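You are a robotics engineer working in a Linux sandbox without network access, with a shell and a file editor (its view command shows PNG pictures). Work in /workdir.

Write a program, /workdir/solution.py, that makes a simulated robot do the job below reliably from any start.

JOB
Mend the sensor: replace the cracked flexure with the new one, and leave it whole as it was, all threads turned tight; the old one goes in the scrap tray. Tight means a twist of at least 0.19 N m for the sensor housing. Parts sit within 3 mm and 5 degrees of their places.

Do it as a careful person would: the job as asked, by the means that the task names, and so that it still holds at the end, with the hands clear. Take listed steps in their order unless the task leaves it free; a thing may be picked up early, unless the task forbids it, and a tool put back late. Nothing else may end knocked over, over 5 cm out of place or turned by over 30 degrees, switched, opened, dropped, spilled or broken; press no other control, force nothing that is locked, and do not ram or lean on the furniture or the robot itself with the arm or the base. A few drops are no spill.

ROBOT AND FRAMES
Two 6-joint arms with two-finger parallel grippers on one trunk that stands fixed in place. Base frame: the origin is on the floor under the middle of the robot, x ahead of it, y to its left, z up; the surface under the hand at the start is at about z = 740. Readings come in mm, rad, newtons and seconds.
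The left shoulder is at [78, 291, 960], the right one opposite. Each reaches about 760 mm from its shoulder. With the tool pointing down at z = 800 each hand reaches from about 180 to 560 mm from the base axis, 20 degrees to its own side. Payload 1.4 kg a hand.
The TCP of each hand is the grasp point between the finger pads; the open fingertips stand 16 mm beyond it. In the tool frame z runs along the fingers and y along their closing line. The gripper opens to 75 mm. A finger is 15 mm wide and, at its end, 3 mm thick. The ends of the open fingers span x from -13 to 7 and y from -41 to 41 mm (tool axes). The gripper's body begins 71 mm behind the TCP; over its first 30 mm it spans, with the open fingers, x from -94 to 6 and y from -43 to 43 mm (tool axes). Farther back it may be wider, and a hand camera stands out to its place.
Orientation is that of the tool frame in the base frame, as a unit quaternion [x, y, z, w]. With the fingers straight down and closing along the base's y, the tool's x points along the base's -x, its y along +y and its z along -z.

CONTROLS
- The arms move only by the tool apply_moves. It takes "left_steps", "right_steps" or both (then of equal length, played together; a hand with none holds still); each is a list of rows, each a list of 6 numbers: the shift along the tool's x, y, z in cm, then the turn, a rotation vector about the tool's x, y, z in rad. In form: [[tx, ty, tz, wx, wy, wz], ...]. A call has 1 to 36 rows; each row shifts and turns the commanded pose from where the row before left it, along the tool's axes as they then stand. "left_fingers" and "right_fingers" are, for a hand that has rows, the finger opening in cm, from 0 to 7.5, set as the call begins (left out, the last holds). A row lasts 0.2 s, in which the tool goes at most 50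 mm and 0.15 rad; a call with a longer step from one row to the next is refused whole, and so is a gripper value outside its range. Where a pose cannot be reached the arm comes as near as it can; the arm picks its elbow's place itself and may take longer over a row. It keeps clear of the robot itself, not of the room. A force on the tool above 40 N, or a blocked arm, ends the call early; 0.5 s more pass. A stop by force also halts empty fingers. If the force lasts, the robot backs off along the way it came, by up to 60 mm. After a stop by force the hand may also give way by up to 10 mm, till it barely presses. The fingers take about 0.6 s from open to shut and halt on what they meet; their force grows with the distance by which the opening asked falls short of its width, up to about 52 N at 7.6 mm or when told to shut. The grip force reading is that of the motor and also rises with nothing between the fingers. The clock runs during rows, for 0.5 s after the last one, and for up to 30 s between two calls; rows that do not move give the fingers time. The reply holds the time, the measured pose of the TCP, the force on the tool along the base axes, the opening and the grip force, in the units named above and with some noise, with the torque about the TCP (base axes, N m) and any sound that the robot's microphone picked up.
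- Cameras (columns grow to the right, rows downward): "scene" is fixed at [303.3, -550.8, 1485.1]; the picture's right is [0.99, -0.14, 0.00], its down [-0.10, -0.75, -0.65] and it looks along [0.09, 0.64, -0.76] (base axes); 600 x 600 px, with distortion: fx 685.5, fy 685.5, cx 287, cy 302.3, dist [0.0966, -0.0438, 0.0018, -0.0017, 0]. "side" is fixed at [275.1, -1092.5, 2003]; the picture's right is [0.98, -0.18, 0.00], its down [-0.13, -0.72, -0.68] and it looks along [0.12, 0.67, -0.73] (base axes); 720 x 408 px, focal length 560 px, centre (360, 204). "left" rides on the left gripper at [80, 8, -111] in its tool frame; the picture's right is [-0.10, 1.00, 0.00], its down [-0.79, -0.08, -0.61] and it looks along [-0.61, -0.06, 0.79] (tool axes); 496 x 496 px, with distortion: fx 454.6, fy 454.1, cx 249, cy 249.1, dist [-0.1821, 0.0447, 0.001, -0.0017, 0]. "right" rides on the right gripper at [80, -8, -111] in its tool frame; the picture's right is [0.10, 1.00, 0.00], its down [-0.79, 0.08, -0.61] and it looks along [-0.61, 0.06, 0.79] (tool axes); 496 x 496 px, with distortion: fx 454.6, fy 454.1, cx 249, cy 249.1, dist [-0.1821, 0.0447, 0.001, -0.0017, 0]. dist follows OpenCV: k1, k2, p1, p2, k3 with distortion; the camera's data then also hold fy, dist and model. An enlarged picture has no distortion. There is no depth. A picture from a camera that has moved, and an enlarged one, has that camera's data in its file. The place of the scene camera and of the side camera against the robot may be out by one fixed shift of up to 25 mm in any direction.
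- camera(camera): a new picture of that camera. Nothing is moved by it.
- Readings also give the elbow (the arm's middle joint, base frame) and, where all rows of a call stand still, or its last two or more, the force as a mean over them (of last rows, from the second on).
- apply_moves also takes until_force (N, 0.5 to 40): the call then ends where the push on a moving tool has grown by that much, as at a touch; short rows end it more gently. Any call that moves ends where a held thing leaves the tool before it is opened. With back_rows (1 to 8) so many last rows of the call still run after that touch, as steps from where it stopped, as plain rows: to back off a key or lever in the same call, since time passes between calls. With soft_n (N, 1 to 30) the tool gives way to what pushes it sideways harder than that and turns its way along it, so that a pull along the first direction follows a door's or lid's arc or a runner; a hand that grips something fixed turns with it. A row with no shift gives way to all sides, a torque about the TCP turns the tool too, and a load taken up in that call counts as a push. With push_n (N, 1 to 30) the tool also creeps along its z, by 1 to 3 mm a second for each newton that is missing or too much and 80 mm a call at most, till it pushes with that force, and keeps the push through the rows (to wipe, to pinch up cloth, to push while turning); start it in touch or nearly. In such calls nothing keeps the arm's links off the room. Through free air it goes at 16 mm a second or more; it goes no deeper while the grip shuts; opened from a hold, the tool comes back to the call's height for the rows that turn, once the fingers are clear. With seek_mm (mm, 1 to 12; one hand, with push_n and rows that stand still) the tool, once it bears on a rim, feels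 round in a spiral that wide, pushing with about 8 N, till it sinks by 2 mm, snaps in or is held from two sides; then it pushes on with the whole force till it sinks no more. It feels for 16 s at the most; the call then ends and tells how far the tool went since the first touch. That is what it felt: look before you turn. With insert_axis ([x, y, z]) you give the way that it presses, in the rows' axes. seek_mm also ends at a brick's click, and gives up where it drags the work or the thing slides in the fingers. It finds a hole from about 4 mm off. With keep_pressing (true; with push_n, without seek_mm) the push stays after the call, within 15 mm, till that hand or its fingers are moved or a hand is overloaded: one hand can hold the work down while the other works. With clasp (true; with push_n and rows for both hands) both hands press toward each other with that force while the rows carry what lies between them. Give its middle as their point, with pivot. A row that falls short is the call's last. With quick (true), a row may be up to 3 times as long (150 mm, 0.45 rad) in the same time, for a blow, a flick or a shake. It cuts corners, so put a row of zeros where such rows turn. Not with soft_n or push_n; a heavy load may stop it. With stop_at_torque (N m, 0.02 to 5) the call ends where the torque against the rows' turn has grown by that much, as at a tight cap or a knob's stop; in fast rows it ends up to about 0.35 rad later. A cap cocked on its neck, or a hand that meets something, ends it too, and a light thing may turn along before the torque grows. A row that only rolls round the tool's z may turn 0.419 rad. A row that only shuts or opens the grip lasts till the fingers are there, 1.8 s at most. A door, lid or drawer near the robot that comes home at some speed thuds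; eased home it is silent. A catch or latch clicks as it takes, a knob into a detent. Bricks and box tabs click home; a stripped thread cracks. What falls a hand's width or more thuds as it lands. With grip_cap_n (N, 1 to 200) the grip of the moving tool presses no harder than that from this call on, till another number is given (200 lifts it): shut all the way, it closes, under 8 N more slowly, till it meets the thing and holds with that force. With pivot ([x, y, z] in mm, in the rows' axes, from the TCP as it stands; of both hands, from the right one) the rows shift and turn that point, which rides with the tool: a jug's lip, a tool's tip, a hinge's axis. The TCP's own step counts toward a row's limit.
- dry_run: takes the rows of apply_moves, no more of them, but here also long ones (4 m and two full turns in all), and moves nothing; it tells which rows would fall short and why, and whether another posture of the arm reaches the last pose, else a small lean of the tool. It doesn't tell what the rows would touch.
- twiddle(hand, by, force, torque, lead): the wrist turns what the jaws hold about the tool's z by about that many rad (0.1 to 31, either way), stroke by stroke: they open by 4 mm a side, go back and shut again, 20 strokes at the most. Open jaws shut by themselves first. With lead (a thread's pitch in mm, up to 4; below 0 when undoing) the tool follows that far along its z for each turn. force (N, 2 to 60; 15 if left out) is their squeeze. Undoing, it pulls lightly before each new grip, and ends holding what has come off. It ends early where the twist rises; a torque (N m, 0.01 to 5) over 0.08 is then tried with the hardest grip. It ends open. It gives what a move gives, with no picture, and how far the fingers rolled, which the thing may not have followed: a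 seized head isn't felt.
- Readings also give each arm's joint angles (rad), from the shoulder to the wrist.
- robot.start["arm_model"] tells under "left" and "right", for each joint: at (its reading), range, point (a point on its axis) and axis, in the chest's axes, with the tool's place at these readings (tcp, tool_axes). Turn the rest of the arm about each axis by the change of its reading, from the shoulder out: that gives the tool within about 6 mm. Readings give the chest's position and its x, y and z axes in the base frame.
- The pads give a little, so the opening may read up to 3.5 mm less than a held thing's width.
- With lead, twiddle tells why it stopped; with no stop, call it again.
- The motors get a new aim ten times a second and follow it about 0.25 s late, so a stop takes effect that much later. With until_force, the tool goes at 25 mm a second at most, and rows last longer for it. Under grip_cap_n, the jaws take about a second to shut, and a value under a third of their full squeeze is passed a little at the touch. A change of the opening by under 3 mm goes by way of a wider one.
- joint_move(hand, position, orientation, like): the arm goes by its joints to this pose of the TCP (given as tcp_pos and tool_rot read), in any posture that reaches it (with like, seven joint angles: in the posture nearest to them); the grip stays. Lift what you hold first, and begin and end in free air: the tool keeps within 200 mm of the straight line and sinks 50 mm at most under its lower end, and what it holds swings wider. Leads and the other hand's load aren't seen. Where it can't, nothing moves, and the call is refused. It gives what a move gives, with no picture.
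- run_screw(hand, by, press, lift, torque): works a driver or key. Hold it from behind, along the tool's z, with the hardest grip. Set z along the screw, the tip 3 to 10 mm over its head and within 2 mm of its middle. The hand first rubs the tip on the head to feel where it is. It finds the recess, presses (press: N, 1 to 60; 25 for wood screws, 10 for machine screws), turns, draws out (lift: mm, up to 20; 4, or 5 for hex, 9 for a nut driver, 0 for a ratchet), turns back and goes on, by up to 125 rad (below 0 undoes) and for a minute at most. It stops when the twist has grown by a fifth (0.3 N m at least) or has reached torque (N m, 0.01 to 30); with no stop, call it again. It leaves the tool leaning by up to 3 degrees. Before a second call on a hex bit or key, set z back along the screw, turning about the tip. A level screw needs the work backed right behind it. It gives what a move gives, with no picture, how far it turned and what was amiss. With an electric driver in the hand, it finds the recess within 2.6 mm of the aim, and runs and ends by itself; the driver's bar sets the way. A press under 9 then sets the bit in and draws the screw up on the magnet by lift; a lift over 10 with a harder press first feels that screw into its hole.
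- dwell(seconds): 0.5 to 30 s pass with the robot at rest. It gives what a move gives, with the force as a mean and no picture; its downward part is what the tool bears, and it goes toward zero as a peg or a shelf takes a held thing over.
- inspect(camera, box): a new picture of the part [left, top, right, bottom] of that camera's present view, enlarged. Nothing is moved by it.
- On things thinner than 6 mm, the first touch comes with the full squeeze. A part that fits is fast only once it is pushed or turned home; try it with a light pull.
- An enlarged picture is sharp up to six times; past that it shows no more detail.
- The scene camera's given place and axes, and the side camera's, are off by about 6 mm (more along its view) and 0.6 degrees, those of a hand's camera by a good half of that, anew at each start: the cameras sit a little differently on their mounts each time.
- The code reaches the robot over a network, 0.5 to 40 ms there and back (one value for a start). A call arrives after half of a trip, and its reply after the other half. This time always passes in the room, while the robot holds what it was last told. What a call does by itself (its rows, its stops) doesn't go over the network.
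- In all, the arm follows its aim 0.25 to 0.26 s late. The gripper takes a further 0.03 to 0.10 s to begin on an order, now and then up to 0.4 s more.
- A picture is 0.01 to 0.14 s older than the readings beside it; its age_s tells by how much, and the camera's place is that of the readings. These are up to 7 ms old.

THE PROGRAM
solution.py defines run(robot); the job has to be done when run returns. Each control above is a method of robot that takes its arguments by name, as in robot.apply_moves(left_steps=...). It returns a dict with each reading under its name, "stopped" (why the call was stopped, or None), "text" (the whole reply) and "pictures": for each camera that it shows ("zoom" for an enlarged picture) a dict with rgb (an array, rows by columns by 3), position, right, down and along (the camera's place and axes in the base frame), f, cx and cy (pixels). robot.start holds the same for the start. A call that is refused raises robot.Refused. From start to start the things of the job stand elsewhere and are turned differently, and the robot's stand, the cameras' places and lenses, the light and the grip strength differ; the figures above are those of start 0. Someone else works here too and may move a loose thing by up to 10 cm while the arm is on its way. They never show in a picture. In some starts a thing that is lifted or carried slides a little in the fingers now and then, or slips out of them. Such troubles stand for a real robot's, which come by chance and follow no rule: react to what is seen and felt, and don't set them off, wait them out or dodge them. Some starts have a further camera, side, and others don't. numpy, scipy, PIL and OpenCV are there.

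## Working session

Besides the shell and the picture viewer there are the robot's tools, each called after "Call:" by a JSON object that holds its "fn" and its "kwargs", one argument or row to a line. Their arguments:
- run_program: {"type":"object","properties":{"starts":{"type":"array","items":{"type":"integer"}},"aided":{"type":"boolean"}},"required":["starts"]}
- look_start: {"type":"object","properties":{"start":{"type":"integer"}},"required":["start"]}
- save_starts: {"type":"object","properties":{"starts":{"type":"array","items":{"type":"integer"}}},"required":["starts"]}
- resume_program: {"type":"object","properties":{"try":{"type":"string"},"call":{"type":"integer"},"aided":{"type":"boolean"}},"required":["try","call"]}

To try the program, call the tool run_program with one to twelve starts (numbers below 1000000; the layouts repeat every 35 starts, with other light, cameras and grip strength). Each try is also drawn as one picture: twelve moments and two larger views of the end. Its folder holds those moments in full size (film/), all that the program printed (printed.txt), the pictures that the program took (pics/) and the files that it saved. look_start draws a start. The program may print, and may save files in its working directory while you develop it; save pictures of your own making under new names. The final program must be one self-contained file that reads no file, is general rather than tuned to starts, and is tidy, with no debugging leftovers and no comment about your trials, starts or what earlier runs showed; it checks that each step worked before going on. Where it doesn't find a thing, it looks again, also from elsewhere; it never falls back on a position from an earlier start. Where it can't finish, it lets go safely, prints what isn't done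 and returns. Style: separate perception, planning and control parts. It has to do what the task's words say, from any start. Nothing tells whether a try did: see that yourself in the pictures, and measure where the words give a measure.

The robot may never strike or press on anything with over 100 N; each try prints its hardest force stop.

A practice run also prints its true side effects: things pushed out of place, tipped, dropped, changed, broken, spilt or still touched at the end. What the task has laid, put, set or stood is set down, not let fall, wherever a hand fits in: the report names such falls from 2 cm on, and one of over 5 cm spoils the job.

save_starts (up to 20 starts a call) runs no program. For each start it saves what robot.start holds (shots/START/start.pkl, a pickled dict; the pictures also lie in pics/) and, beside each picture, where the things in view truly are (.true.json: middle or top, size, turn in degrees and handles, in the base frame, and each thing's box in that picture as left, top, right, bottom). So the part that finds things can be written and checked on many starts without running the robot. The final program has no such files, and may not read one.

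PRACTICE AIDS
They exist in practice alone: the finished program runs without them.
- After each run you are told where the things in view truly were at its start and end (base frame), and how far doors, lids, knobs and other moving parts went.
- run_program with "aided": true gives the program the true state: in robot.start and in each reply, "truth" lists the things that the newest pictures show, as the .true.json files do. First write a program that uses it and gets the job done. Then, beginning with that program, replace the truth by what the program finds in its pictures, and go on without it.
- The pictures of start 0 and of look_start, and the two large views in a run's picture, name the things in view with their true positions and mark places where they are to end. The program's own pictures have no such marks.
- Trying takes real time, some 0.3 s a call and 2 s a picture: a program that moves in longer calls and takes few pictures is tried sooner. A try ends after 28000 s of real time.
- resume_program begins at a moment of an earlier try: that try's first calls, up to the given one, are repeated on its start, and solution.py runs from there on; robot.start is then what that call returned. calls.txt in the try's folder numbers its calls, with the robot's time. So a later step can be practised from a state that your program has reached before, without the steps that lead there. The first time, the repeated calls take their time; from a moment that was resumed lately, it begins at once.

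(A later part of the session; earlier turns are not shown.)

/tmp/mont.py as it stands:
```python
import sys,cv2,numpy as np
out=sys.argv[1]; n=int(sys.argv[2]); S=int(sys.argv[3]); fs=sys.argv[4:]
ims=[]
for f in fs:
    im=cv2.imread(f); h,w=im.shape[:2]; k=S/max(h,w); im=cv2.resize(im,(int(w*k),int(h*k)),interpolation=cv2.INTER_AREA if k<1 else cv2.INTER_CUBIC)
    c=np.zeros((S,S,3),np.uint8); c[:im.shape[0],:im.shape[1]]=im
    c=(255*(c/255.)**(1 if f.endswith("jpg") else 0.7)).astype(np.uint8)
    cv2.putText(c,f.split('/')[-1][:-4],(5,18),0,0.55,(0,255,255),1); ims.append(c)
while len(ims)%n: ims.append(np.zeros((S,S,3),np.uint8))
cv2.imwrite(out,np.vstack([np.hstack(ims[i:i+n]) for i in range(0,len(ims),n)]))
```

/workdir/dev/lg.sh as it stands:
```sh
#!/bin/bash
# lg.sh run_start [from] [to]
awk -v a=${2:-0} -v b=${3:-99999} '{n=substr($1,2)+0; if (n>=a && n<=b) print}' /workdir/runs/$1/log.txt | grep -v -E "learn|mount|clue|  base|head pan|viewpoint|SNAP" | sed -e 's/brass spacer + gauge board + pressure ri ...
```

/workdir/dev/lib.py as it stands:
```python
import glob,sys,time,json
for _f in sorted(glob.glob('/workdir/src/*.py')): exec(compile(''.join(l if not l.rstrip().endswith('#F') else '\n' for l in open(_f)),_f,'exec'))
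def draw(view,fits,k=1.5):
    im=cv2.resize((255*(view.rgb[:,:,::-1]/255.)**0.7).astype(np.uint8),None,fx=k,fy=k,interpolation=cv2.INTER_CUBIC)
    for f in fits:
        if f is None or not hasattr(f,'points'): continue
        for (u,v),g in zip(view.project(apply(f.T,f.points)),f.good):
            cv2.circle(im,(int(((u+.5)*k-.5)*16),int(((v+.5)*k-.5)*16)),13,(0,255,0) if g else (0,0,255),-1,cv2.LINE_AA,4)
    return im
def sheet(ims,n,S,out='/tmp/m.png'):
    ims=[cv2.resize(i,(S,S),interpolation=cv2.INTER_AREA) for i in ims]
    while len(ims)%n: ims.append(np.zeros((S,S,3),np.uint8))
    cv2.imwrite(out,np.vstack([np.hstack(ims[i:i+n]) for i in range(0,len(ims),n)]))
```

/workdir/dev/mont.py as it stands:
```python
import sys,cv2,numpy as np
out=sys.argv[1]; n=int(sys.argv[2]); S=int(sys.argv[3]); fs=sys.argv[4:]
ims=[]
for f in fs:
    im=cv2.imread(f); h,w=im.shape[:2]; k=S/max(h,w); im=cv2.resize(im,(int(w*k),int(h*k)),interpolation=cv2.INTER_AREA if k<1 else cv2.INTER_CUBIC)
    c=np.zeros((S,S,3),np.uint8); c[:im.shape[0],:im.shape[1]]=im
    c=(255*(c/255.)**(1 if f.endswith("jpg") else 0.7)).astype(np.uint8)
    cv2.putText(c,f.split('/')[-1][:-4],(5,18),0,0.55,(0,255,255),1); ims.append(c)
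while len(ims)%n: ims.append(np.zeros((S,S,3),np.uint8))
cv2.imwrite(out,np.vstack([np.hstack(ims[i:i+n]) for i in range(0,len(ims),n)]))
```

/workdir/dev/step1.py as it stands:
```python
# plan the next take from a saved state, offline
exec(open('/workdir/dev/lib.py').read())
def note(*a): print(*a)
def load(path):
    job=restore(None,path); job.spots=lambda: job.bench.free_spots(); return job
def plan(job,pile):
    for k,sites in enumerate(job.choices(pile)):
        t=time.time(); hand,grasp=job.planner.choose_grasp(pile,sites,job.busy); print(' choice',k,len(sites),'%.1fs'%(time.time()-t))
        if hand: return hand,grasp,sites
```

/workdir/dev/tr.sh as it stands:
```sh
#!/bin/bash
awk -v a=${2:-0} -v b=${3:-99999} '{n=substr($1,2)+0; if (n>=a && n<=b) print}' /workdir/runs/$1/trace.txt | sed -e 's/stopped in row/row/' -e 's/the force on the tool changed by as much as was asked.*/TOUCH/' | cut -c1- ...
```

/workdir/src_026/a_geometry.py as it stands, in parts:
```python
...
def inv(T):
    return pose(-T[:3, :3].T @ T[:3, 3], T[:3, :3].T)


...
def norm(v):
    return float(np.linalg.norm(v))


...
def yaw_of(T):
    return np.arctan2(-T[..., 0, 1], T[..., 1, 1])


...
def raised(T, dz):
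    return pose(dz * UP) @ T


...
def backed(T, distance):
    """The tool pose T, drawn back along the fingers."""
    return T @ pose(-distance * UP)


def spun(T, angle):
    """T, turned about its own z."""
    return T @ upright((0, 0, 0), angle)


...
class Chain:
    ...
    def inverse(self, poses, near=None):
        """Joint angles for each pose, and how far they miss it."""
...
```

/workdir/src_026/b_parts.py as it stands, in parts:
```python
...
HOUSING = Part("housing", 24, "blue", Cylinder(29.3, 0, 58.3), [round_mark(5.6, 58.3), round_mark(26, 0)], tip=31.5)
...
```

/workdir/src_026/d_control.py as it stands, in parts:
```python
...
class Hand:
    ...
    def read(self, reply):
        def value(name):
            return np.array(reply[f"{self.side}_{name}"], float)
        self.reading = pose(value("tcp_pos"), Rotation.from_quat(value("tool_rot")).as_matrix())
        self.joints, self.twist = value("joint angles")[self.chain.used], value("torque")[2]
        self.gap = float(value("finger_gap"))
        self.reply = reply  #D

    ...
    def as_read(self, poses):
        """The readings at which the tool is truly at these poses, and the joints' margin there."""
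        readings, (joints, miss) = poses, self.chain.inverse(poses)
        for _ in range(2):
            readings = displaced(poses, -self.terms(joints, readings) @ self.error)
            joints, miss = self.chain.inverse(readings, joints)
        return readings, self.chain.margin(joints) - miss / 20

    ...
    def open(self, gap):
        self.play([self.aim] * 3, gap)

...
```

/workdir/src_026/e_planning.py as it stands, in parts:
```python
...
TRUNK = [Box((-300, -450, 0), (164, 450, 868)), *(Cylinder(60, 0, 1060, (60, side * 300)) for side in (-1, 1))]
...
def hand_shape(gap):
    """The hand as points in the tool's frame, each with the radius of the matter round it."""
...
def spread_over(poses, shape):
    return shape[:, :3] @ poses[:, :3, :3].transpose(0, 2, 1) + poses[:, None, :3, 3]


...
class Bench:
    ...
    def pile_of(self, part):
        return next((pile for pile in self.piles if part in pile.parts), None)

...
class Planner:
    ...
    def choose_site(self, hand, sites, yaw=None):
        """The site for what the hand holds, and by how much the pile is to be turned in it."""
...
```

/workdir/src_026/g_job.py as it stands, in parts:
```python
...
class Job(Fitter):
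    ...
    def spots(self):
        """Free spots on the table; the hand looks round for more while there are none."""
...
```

Call:
{"fn": "save_starts", "kwargs": {
  "starts": [20,21,22,23,24,25,26,27,28,29,30,31,32,33,34]
}}

```text
shots/20: start.pkl, pics/000_scene.true.json, pics/000_right.true.json, pics/000_left.true.json, pics/000_side.true.json
shots/21: start.pkl, pics/000_scene.true.json, pics/000_right.true.json, pics/000_left.true.json, pics/000_side.true.json
shots/22: start.pkl, pics/000_scene.true.json, pics/000_right.true.json, pics/000_left.true.json, pics/000_side.true.json
shots/23: start.pkl, pics/000_scene.true.json, pics/000_right.true.json, pics/000_left.true.json, pics/000_side.true.json
shots/24: start.pkl, pics/000_scene.true.json, pics/000_right.true.json, pics/000_left.true.json, pics/000_side.true.json
shots/25: start.pkl, pics/000_scene.true.json, pics/000_right.true.json, pics/000_left.true.json, pics/000_side.true.json
shots/26: start.pkl, pics/000_scene.true.json, pics/000_right.true.json, pics/000_left.true.json, pics/000_side.true.json
shots/27: start.pkl, pics/000_scene.true.json, pics/000_right.true.json, pics/000_left.true.json, pics/000_side.true.json
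shots/28: start.pkl, pics/000_scene.true.json, pics/000_right.true.json, pics/000_left.true.json, pics/000_side.true.json
shots/29: start.pkl, pics/000_scene.true.json, pics/000_right.true.json, pics/000_left.true.json, pics/000_side.true.json
shots/30: start.pkl, pics/000_scene.true.json, pics/000_right.true.json, pics/000_left.true.json, pics/000_side.true.json
shots/31: start.pkl, pics/000_scene.true.json, pics/000_right.true.json, pics/000_left.true.json, pics/000_side.true.json
shots/32: start.pkl, pics/000_scene.true.json, pics/000_right.true.json, pics/000_left.true.json, pics/000_side.true.json
shots/33: start.pkl, pics/000_scene.true.json, pics/000_right.true.json, pics/000_left.true.json, pics/000_side.true.json
shots/34: start.pkl, pics/000_scene.true.json, pics/000_right.true.json, pics/000_left.true.json, pics/000_side.true.json
```

```bash
cd /workdir; python dev/mont.py /tmp/m.png 4 480 shots/24/pics/000_{scene,left,right}.png shots/22/pics/000_scene.png shots/3{2,3,4}/pics/000_scene.png shots/29/pics/000_scene.png; ls shots/24/pics; python - <<'E'
import json,glob,numpy as np
for s in range(20,35):
    th={}
    for f in glob.glob(f'shots/{s}/pics/*.true.json'):
        for t in json.load(open(f))['things']:
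            if 'top' not in t or t['name'] not in th: th[t['name']]=t
    S=np.array(th['sensor housing']['centre'])
    L=[t for n,t in th.items() if 'leaf' in n]
    g=lambda n:(np.array(th[n].get('centre',th[n].get('top')))-S)[:2] if n in th else None
    print(s,S[:2],th['sensor housing']['yaw'],'new',g('new flexure'),'tray',g('scrap tray'),'board',g('green spares board'),[((np.array(t.get('centre',t.get('middle',[0,0,0])))-S)[:2],t.get('yaw')) for t in L])
E
```

```text
000_left.json
000_left.png
000_left.true.json
000_right.json
000_right.png
000_right.true.json
000_scene.json
000_scene.png
000_scene.true.json
000_side.json
000_side.png
000_side.true.json
20 [375.  40.] -90.0 new [120.   0.] tray [ 98. 141.] board [ -40. -165.] []
21 [375.  90.] -90.0 new [-102.  -33.] tray [ 12. 181.] board None []
22 [375. -10.] -90.0 new [160. -81.] tray [131.  64.] board [ -40. -165.] []
23 [475.  90.] -90.0 new [-175. -231.] tray [ 54. 148.] board [ -40. -165.] []
24 [ 541. -202.] -135.0 new [-115.  106.] tray [128. 136.] board [-145.  -88.] []
25 [375. 140.] -90.0 new [  84. -107.] tray [ 66. 173.] board None []
26 [475.  90.] -90.0 new [ -37. -101.] tray [ 44. 175.] board [ -66. -155.] []
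27 [375. -10.] -90.0 new [   9. -175.] tray [ 57. 199.] board [ -67. -158.] []
28 [475.  90.] -90.0 new [108.  32.] tray [ 48. 144.] board [ -40. -165.] []
29 [475. -10.] -90.0 new [  40. -146.] tray [ 42. 167.] board [ -18. -174.] []
30 [475. 140.] -90.0 new [ -31. -241.] tray [ 45. 168.] board None []
31 [375. -10.] -90.0 new [  43. -171.] tray [ 84. 157.] board [  16. -139.] [(array([288.,  86.]), -95.0)]
32 [425.  40.] -90.0 new [-123.  -54.] tray [ 15. 179.] board [ -40. -165.] []
33 [375.  40.] -90.0 new [-149.  -65.] tray [-51. 180.] board [ -40. -165.] []
34 [425. -10.] -90.0 new [  28. -177.] tray [ 20. 196.] board [ -51. -191.] [(array([274.,  99.]), -97.0)]
```

View /tmp/m.png

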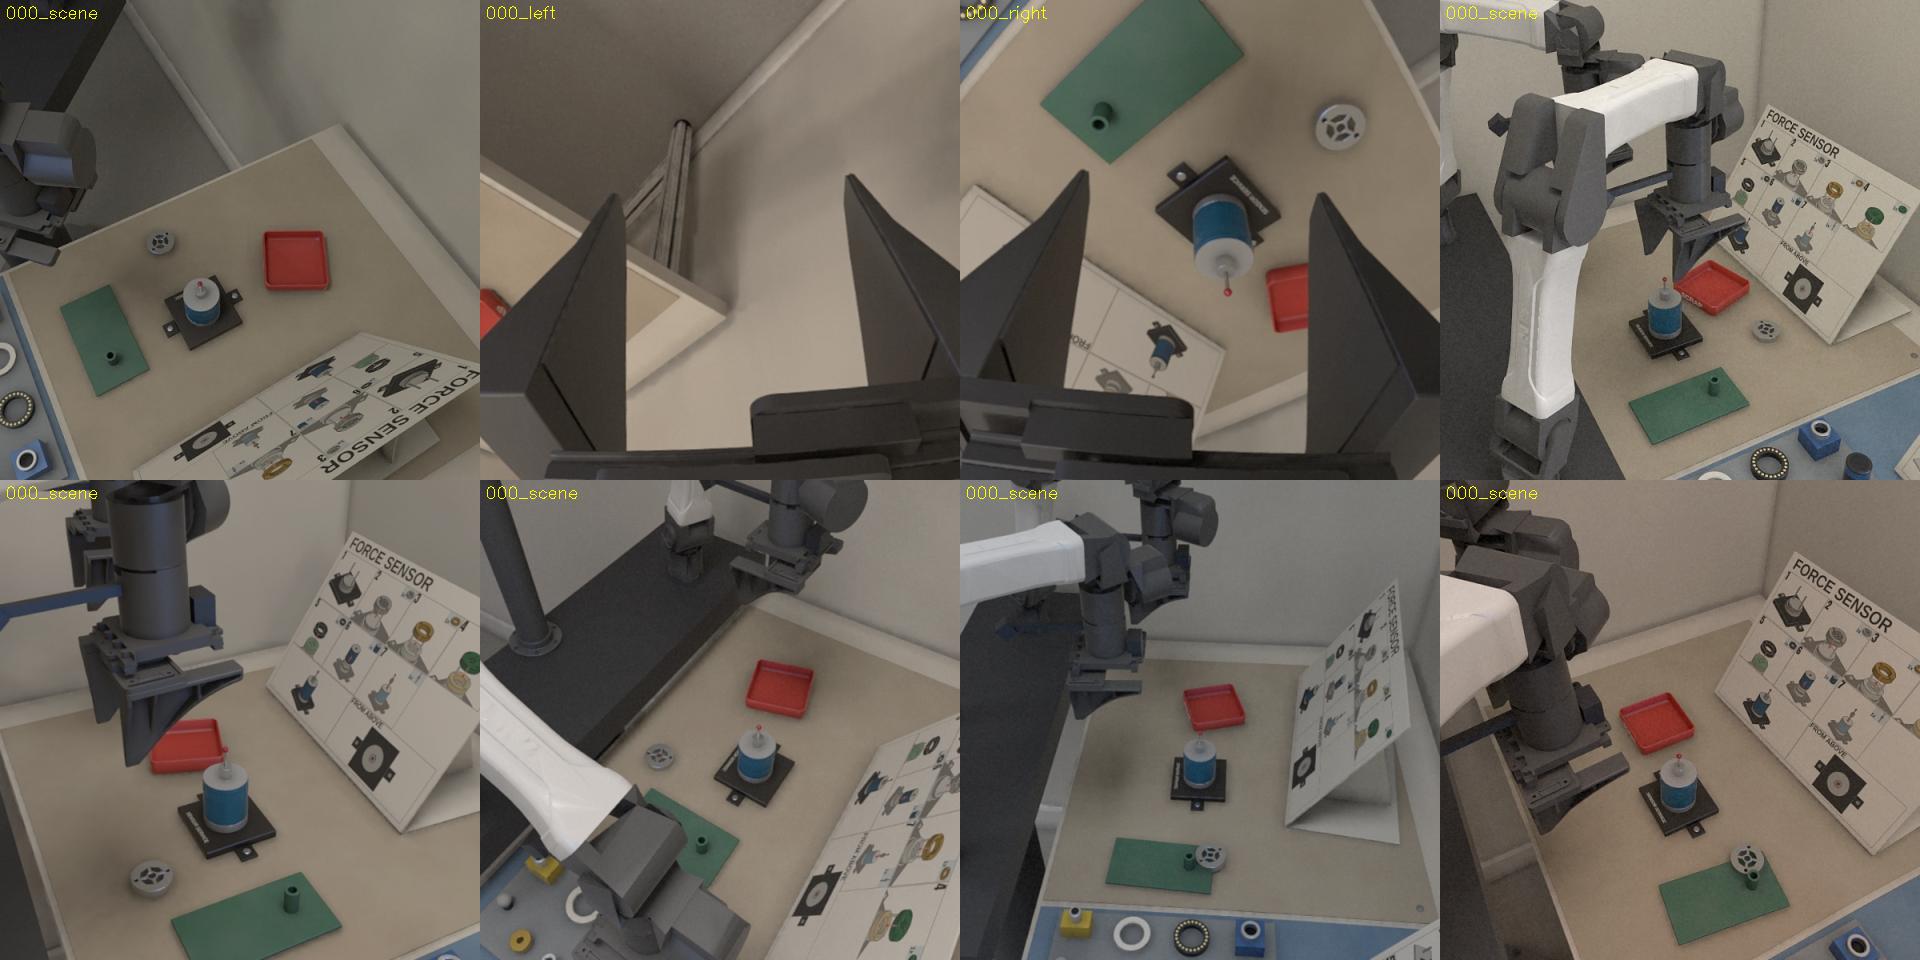

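```bash
cd /workdir; echo == 28; W=220 dev/lg.sh 026_start28 70 100; W=250 dev/tr.sh 026_start28 76 100; echo == 22; grep -B3 -A1 "TROUBLE" runs/026_start22/log.txt | grep -v "learn\|  base" | cut -c1-220
```

```text
== 28
[70] stroke 13.99 -0.04 
[74] stroke 17.49 -0.09 
[75] pull -0.30
[82] stroke 21.00 0.00 
[83] pull 9.34
[84] !!! TROUBLE the left hand was stopped: stopped in row 12 (left hand): the held thing left the tool; the commanded pose is now the measured one
[88] TEXT left hand out of reach, approached as far as the arm can: row 3 (row 3: joint 4 at its end (1 is at the shoulder); short by 10.0 mm and 0.0 rad)
[89] DRY left hand would fall short: row 1 (row 1: joint 4 at its end (1 is at the shoulder); short by 5.0 mm and 0.0 rad; another posture of the arm reaches the last pose)
[90] DRY left hand would fall short: row 1 (row 1: joint 4 at its end (1 is at the shoulder); short by 5.0 mm and 0.0 rad; another posture of the arm reaches the last pose)
[91] DRY left hand would fall short: row 1 (row 1: joint 4 at its end (1 is at the shoulder); short by 8.0 mm and 0.0 rad; another posture of the arm reaches the last pose)
[91] END
[76 159s] l n=2  p=[459.9  81.7 816.8] lag=[-0.5  0.4 -1.6  0.1  0.4 -0. ] yaw=74 F=[2.0, 0.1, 1.8] T=[0.08, 0.31, -0.02] gap=57.4  
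[77 160s] l n=3 fingers=7.5 p=[459.7  81.7 816.6] lag=[-0.6  0.4 -1.8  0.1  0.4 -0. ] yaw=74 F=[1.2, -1.5, 0.7] T=[0.0, 0.03, 0.05] gap=75.0  
[78 166s] l n=27  p=[463.1  86.6 816.7] lag=[ 0.1 -0.2 -1.7  0.3  0.1  0.3] yaw=-125 F=[2.3, -1.0, 1.7] T=[0.01, 0.04, 0.04] gap=75.0  
[79 167s] l n=2  p=[462.   87.9 817. ] lag=[-0.9  0.9 -3.2  0.5  0.3  0.5] yaw=-125 F=[4.8, -2.5, -0.8] T=[0.04, 0.0, 0.03] gap=75.0  
[80 168s] l n=2  p=[463.1  87.4 817.6] lag=[-0.9  1.5 -4.1  0.6  0.5  0.3] yaw=-126 F=[-0.5, 0.2, -1.8] T=[0.04, -0.01, 0.05] gap=75.0  
[81 171s] l n=5 p_cap_n=28 fingers=0 p=[463.3  86.8 819.9] lag=[-0.6  0.9 -1.7  0.2  0.5  0. ] yaw=-126 F=[0.2, 1.0, 1.2] T=[-0.06, -0.04, 0.01] gap=57.2  
[82 177s] l n=27 _torque=0.3 p=[460.3  81.9 820.1] lag=[-0.   0.7 -1.7  0.7  0.2 -0.4] yaw=74 F=[-5.5, 1.6, 0.5] T=[0.02, -0.08, 0.0] gap=57.2  
[83 179s] l n=6 l_force=12 p=[459.6  81.9 829.4] lag=[-0.8  0.7 -5.3  0.6  0.6 -0.5] yaw=74 F=[-0.2, -0.3, -2.9] T=[0.06, -0.02, -0.02] gap=57.2  
[84 183s] l n=12 l_force=15 p=[462.6  80.6 887.6] lag=[ 2.2 -0.6 -1.1  0.3  0.1 -0.2] yaw=75 F=[6.9, -3.0, 0.8] T=[-0.02, 0.06, -0.02] gap=24.2 row 12 (left hand): the held thing left the tool; the commanded pose is now the measured one 
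[86 184s] l n=3  p=[462.6  81.4 887.4] lag=[ 0.   0.8 -0.2  0.  -0.   0.1] yaw=75 F=[-5.7, 2.2, -1.3] T=[0.03, -0.01, 0.02] gap=0.0  
[87 185s] l n=3 fingers=7.5 p=[462.1  81.1 886.3] lag=[-0.5  0.5 -1.2  0.   0.2  0.1] yaw=75 F=[-2.0, 0.3, -0.9] T=[0.03, -0.02, 0.02] gap=74.6  
[88 187s] l n=5  p=[460.5  77.2 913.7] lag=[  0.6   5.6 -21.7  -0.3  -0.3  -0.4] yaw=74 F=[-4.8, 2.0, -1.6] T=[-0.04, -0.02, -0.04] gap=74.6  left hand out of reach, approached as far as the arm can: row 3 (row 3: joint 4 at its end (1 is at the shou
== 22
[89 186s 283] site housing 1.38 ('table', ([258.01,  46.66, 740.  ]), (0.17453292519943295))
[92 190s 290]   hold housing 0.96 130 [-0.1   0.02  0.04 -0.06 -0.05  0.01]
[94 194s 295]   TEXT right hand out of reach, approached as far as the arm can: row 6 (row 6: the arm would meet the robot's body; short by 3.0 mm and 0.0 rad)
[94 194s 295] !!! TROUBLE the right hand was stopped: it fell short
[95 194s 296] SNAP []
--
[97 195s 299] site housing 1.33 ('table', ([258.01,  46.66, 740.  ]), (0.17453292519943295))
[100 197s 305]   hold housing 0.97 131 [-0.08 -0.05  0.06  0.   -0.02  0.  ]
[102 201s 309]   TEXT right hand out of reach, approached as far as the arm can: row 9 (row 9: the arm would meet the robot's body; short by 3.0 mm and 0.0 rad)
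[102 201s 309] !!! TROUBLE the right hand was stopped: it fell short
[103 201s 310] SNAP []
--
[106 202s 314]   DRY right hand would fall short: row 7 (row 7: the arm would meet the robot's body; short by 3.0 mm and 0.0 rad; no clear posture reaches the last pose from here; it does with the tool turned by [-0.227,
[107 202s 314]   DRY right hand would fall short: row 7 (row 7: the arm would meet the robot's body; short by 3.0 mm and 0.0 rad; no clear posture reaches the last pose from here; it does with the tool turned by [-0.227,
[108 202s 315]   DRY right hand would fall short: row 8 (row 8: the arm would meet the robot's body; short by 4.0 mm and 0.0 rad; no clear posture reaches the last pose from here; it does with the tool turned by [-0.227,
[108 202s 315] !!! TROUBLE the right hand has no way to where it should go
[109 202s 316] SNAP []
```

```bash
cd /workdir; echo == 29; W=200 dev/lg.sh 026_start29 262 300 | grep -v "^\[[0-9]*\] hold"; W=200 dev/tr.sh 026_start29 262 300; echo; grep -h "DRY" runs/026_start27/log.txt | cut -c1-250 | head -3; grep -h -o "DRY.*body.*" runs/02[2-6]_start*/log.txt | wc -l;  grep -h "DRY" runs/02[2-6]_start*/log.txt | sed -e 's/.*(row [0-9]*: //' -e 's/;.*//' | sort | uniq -c
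```

```text
== 29
[263] observe NEW 0.87 187 [-0.25 -1.45 0.52 -0.51 0.87 -0.46] 
[265] observe NEW 0.88 186 [ 0.24 0.08 -0.16 0.76 0.49 0.45] 
[268] at grasp [-0.17 -0.25 -0.97 -0.13 -0.09 0.12]
[271] === STEP [] [('stylus', ([ 497.6, -210.8, 746.9])), ('housing', ([348.5, -28.8, 739.2])), ('C', ([399.1, 79.9, 742.3])), ('G', ([336. , 165.5, 740.9])), ('S', ([559.7, -21. , 740.8])), ('OLD', (
[271] site NEW 0.90 ('base', ([472.52, -29.15, 772. ]), (0.0))
[272] DRY right hand would fall short: row 6 (row 6: joint 4 at its end (1 is at the shoulder); short by 9.0 mm and 0.0 rad; another posture of the arm reaches the last pose)
[273] DRY right hand would fall short: row 6 (row 6: joint 4 at its end (1 is at the shoulder); short by 9.0 mm and 0.0 rad; another posture of the arm reaches the last pose)
[274] DRY right hand would fall short: row 6 (row 6: joint 4 at its end (1 is at the shoulder); short by 9.0 mm and 0.0 rad; another posture of the arm reaches the last pose)
[274] !!! TROUBLE the right hand has no way to where it should go
[277] === STEP [] [('stylus', ([ 497.6, -210.8, 746.9])), ('housing', ([348.5, -28.8, 739.2])), ('C', ([399.1, 79.9, 742.3])), ('G', ([336. , 165.5, 740.9])), ('S', ([559.7, -21. , 740.8])), ('OLD', (
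[277] site NEW 5.96 ('base', ([472.52, -29.15, 772. ]), (0.0))
[278] DRY right hand would fall short: row 6 (row 6: joint 4 at its end (1 is at the shoulder); short by 9.0 mm and 0.0 rad; another posture of the arm reaches the last pose)
[279] DRY right hand would fall short: row 6 (row 6: joint 4 at its end (1 is at the shoulder); short by 9.0 mm and 0.0 rad; another posture of the arm reaches the last pose)
[280] DRY right hand would fall short: row 6 (row 6: joint 4 at its end (1 is at the shoulder); short by 9.0 mm and 0.0 rad; another posture of the arm reaches the last pose)
[280] !!! TROUBLE the right hand has no way to where it should go
[283] === STEP [] [('stylus', ([ 497.6, -210.8, 746.9])), ('housing', ([348.5, -28.8, 739.2])), ('C', ([399.1, 79.9, 742.3])), ('G', ([336. , 165.5, 740.9])), ('S', ([559.7, -21. , 740.8])), ('OLD', (
[283] site NEW 100.00 None
[283] site NEW 100.00 None
[283] !!! TROUBLE there is no room for the NEW
[286] === STEP [] [('stylus', ([ 497.6, -210.8, 746.9])), ('housing', ([348.5, -28.8, 739.2])), ('C', ([399.1, 79.9, 742.3])), ('G', ([336. , 165.5, 740.9])), ('S', ([559.7, -21. , 740.8])), ('OLD', (
[286] site NEW 100.00 None
[286] site NEW 100.00 None
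[286] !!! TROUBLE there is no room for the NEW
[289] === STEP [] [('stylus', ([ 497.6, -210.8, 746.9])), ('housing', ([348.5, -28.8, 739.2])), ('C', ([399.1, 79.9, 742.3])), ('G', ([336. , 165.5, 740.9])), ('S', ([559.7, -21. , 740.8])), ('OLD', (
[289] site NEW 100.00 None
[289] site NEW 100.00 None
[289] !!! TROUBLE there is no room for the NEW
[291] site NEW 100.00 None
[295] lowered 15.05 [ 1.91 -0.5 15.05 -0.48 -0.19 0.01]
[298] === STEP [] [('stylus', ([ 497.6, -210.8, 746.9])), ('housing', ([348.5, -28.8, 739.2])), ('C', ([399.1, 79.9, 742.3])), ('G', ([336. , 165.5, 740.9])), ('S', ([559.7, -21. , 740.8])), ('OLD', (
[298] !!! TROUBLE the right hand has no way to where it should go
[298] === STEP [] [('stylus', ([ 497.6, -210.8, 746.9])), ('housing', ([348.5, -28.8, 739.2])), ('C', ([399.1, 79.9, 742.3])), ('G', ([336. , 165.5, 740.9])), ('S', ([559.7, -21. , 740.8])), ('OLD', (
[298] !!! TROUBLE the right hand has no way to where it should go
[298] === STEP [] [('stylus', ([ 497.6, -210.8, 746.9])), ('housing', ([348.5, -28.8, 739.2])), ('C', ([399.1, 79.9, 742.3])), ('G', ([336. , 165.5, 740.9])), ('S', ([559.7, -21. , 740.8])), ('OLD', (
[298] !!! TROUBLE the right hand has no way to where it should go
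[298] === STEP [] [('stylus', ([ 497.6, -210.8, 746.9])), ('housing', ([348.5, -28.8, 739.2])), ('C', ([399.1, 79.9, 742.3])), ('G', ([336. , 165.5, 740.9])), ('S', ([559.7, -21. , 740.8])), ('OLD', (
[298] !!! TROUBLE the right hand has no way to where it should go
[298] END
[262 511s] r n=6 l_force=12 p=[ 508.9 -171.5  797.4] lag=[ 2.2  0.7  1.8  0.4 -0.   0.1] yaw=100 F=[-7.5, -3.2, 0.9] T=[0.04, 0.0, -0.03] gap=65.9  
[264 513s] r n=7 l_force=12 p=[ 510.4 -179.1  771.6] lag=[ 2.2  0.2  2.8  0.3 -0.2  0. ] yaw=99 F=[-2.5, -1.5, 1.2] T=[0.03, 0.03, -0.01] gap=65.9  
[266 514s] r n=2  p=[ 511.5 -179.9  768.6] lag=[ 2.8 -0.7  2.7 -0.1 -0.3 -0.3] yaw=100 F=[-5.9, -3.7, 0.9] T=[-0.06, -0.03, -0.03] gap=65.9  
[267 516s] r n=2  p=[ 510.9 -179.5  767.6] lag=[ 2.8 -1.4  1.6 -0.3 -0.3 -0.2] yaw=100 F=[2.3, 1.6, 0.6] T=[-0.06, -0.09, -0.01] gap=65.9  
[268 516s] r n=2  p=[ 510.7 -179.1  767.7] lag=[ 2.6 -1.6  0.6 -0.5 -0.4 -0.1] yaw=100 F=[2.8, 1.6, -0.7] T=[-0.02, -0.06, -0.04] gap=65.9  
[269 519s] r n=5 p_cap_n=25 fingers=0 p=[ 511.8 -177.8  769. ] lag=[ 3.6 -0.3  1.9  0.  -0.4 -0. ] yaw=100 F=[-5.5, -2.4, 0.8] T=[-0.04, -0.02, 0.01] gap=49.6  
[270 521s] r n=5 l_force=15 p=[ 511.7 -177.9  781.7] lag=[ 3.5 -0.3 -2.3  0.  -0.1 -0. ] yaw=100 F=[0.3, 1.3, -3.8] T=[-0.02, -0.07, -0.02] gap=49.6  
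[276 523s] r n=3  p=[ 511.8 -177.9  781.8] lag=[ 3.6 -0.3 -2.2  0.  -0.1 -0. ] yaw=100 F=[0.4, 1.0, -3.0] T=[-0.11, -0.05, -0.02] gap=49.6  
[282 524s] r n=3  p=[ 511.9 -177.9  782. ] lag=[ 3.7 -0.3 -2.   0.  -0.1 -0. ] yaw=100 F=[0.7, 0.8, -3.8] T=[-0.02, -0.07, -0.05] gap=49.6  
[285 526s] r n=3  p=[ 512.  -177.8  782.1] lag=[ 3.8 -0.2 -1.9  0.1 -0.1 -0. ] yaw=100 F=[2.0, 1.5, -2.3] T=[-0.05, -0.05, -0.01] gap=49.6  
[288 528s] r n=3  p=[ 512.1 -177.8  782.2] lag=[ 3.9 -0.2 -1.8  0.1 -0.1 -0. ] yaw=100 F=[1.2, 0.4, -2.9] T=[-0.02, -0.03, 0.01] gap=49.6  
[291 530s] r n=3  p=[ 511.8 -178.1  782.1] lag=[ 3.6 -0.5 -1.9  0.1 -0.1 -0. ] yaw=100 F=[2.1, 0.9, -2.0] T=[-0.07, -0.04, 0.03] gap=49.6  
[292 531s] r n=12 l_force=8 p=[ 512.6 -178.   775.8] lag=[ 0.8 -0.2 21.8 -0.  -0.   0. ] yaw=100 F=[0.4, 1.3, -3.2] T=[-0.06, -0.01, 0.01] gap=49.6 row 5 (right hand): TOUCH
[293 533s] r n=9 l_force=10 p=[ 513.  -177.8  773.2] lag=[ 1.2 -0.  19.2  0.  -0.2 -0. ] yaw=100 F=[6.3, 3.5, -2.0] T=[-0.04, 0.04, 0.02] gap=49.6 row 3 (right hand): TOUCH
[294 534s] r n=8 l_force=13 p=[ 513.7 -178.2  769.1] lag=[ 1.9 -0.3 15.1 -0.2 -0.1 -0.1] yaw=100 F=[3.4, 3.1, 2.5] T=[0.01, -0.06, 0.0] gap=49.6 row 6 (right hand): TOUCH
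[295 536s] r n=6 l_force=13 p=[ 513.7 -178.6  769.1] lag=[ 2.  -0.7 15.  -0.5 -0.2  0.1] yaw=100 F=[5.8, 4.5, 2.4] T=[0.03, -0.04, 0.06] gap=49.6 row 4 (right hand): TOUCH
[296 537s] r n=3 fingers=6.6 p=[ 514.1 -179.2  768.2] lag=[ 4.  -1.3 -0.6 -0.2 -0.2 -0.2] yaw=100 F=[-4.2, -1.9, -0.3] T=[-0.05, 0.0, -0.02] gap=66.2  
[297 539s] r n=5  p=[ 516.4 -170.6  814. ] lag=[ 2.4 -1.1 -3.2  0.1 -0.1 -0. ] yaw=100 F=[-0.3, -1.5, -1.6] T=[0.0, -0.07, 0.05] gap=66.2  

[157 276s 401]   DRY right hand would fall short: row 14 (row 14: the arm would meet the robot's body; short by 5.0 mm and 0.0 rad; no clear posture reaches the last pose from here; it does with the tool turned by [-0.192, 0.157, 0.052] rad about the
[158 276s 401]   DRY right hand would fall short: row 14 (row 14: the arm would meet the robot's body; short by 5.0 mm and 0.0 rad; no clear posture reaches the last pose from here; it does with the tool turned by [-0.192, 0.157, 0.052] rad about the
[159 276s 401]   DRY right hand would fall short: row 23 (row 23: the arm would meet the robot's body; short by 4.0 mm and 0.0 rad; no clear posture reaches the last pose from here; it does with the tool turned by [-0.192, 0.157, 0.052] rad about the
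48
      9 joint 4 at its end (1 is at the shoulder)
     48 the arm would meet the robot's body
```

```bash
cd /workdir; ls runs/026_start27/states | sort -n | tr '\n' ' '; W=170 dev/lg.sh 026_start27 150 160; cat > /tmp/t.py <<'E'
exec(open('/workdir/dev/step1.py').read())
os.chdir('/tmp')
def gap(hand,T,g=75):
    R=hand.as_read(np.array([T]))[0]; sh=hand_shape(g); P=spread_over(R,sh)[0]
    box=TRUNK[0]; d=np.linalg.norm(np.maximum(np.maximum(box.low-P,P-box.high),0),axis=1)-sh[:,3]
    k=d.argmin(); q=hand.chain.inverse(R)[0][0]
    return f'gap {d[k]:.0f} at {sh[k]} -> {P[k].round()} tcp {R[0,:3,3].round()} yaw {np.degrees(yaw_of(T)):.0f} q {q}'
job=load('/workdir/runs/026_start22/states/89.pkl'); h=job.hands[1]
site,turn=job.planner.choose_site(h,job.spots())
for dz in (12,0,-3,-6,-12): print(dz,gap(h,raised(spun(site.T,turn),dz)@inv(h.held)))
job=load('/workdir/runs/025_start50/states/361.pkl'); pile=job.bench.pile_of(HOUSING); h,g,_=plan(job,pile)
for b in (70,30,0): print(b,gap(h,backed(pile.T@g,b)))
job=load('/workdir/runs/026_start29/states/271.pkl'); h=job.hands[1]; print(h.joints,h.chain.limits.T, h.chain.inverse(np.array([h.reading]))[0])
E
python /tmp/t.py
```

```text
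0.pkl 77.pkl 87.pkl 97.pkl 109.pkl 156.pkl 162.pkl 170.pkl 181.pkl 188.pkl 200.pkl 213.pkl 222.pkl 225.pkl 249.pkl 257.pkl 270.pkl 278.pkl 292.pkl 303.pkl 317.pkl 328.pkl 341.pkl 353.pkl 366.pkl 404.pkl 417.pkl 428.pkl 479.pkl 491.pkl 504.pkl [153] stroke 21.01 -0.04 
[154] pull 11.13
[156] hold housing 0.93 127 [ 0.75 0.1 -1.94 0.03 -0.79 -0.01]
[156] === STEP ['OLD', 'S', 'G', 'C'] [('NEW', ([ 375.4, -179.8, 746.3])), ('stylus', ([ 339.4, -176.4, 748.7]))] [None, 'housing']
[156] site housing 100.00 None
[156] site housing 1.24 ('table', ([258.5 , 27.06, 740. ]), (0.0))
[157] DRY right hand would fall short: row 14 (row 14: the arm would meet the robot's body; short by 5.0 mm and 0.0 rad; no clear posture reaches the last pose from here;
[158] DRY right hand would fall short: row 14 (row 14: the arm would meet the robot's body; short by 5.0 mm and 0.0 rad; no clear posture reaches the last pose from here;
[159] DRY right hand would fall short: row 23 (row 23: the arm would meet the robot's body; short by 4.0 mm and 0.0 rad; no clear posture reaches the last pose from here;
[159] !!! TROUBLE the right hand has no way to where it should go
site housing 1.376699347244972 ('table', array([258.01,  46.66, 740.  ]), np.float64(0.17453292519943295))
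12 gap 18 at [-80.  55. -82.  15.] -> [168.  26. 900.] tcp [246.  47. 802.] yaw 153 q [ 1.08  0.61  1.74  0.76  1.32 -1.54]
0 gap 6 at [-80.  55. -82.  15.] -> [168.  26. 888.] tcp [246.  47. 790.] yaw 153 q [ 1.08  0.63  1.75  0.73  1.32 -1.54]
-3 gap 3 at [-80.  55. -82.  15.] -> [168.  26. 885.] tcp [246.  47. 787.] yaw 153 q [ 1.08  0.64  1.76  0.72  1.32 -1.54]
-6 gap -0 at [-80.  55. -82.  15.] -> [168.  26. 882.] tcp [246.  47. 784.] yaw 153 q [ 1.08  0.64  1.76  0.71  1.32 -1.54]
-12 gap -6 at [-80.  55. -82.  15.] -> [168.  26. 876.] tcp [246.  48. 778.] yaw 153 q [ 1.08  0.66  1.77  0.69  1.32 -1.54]
grasp housing 100.0 None None
 choice 0 0 0.3s
grasp housing 9.123302307837086 right -38.84558084661398
 choice 1 5 0.8s
70 gap 32 at [-2.   39.15 17.5   0.  ] -> [196. 101. 819.] tcp [234. 118. 827.] yaw 135 q [ 0.95  0.71  1.61  0.63  0.68 -1.29]
30 gap 10 at [-2.   39.15 17.5   0.  ] -> [174. 123. 794.] tcp [212. 140. 802.] yaw 135 q [ 1.02  0.76  1.63  0.47  0.7  -1.18]
0 gap 0 at [ 6.  37.5 17.5  0. ] -> [161. 137. 769.] tcp [196. 157. 784.] yaw 135 q [ 1.07  0.81  1.63  0.36  0.72 -1.1 ]
[ 0.44  1.2   0.81  1.26  1.73 -1.28] [[-2.58 -1.54  0.03 -1.54  0.03 -2.06]
 [ 3.02  2.06  3.05  1.54  3.11  2.06]] [[ 0.44  1.2   0.81  1.26  1.73 -1.28]]
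```

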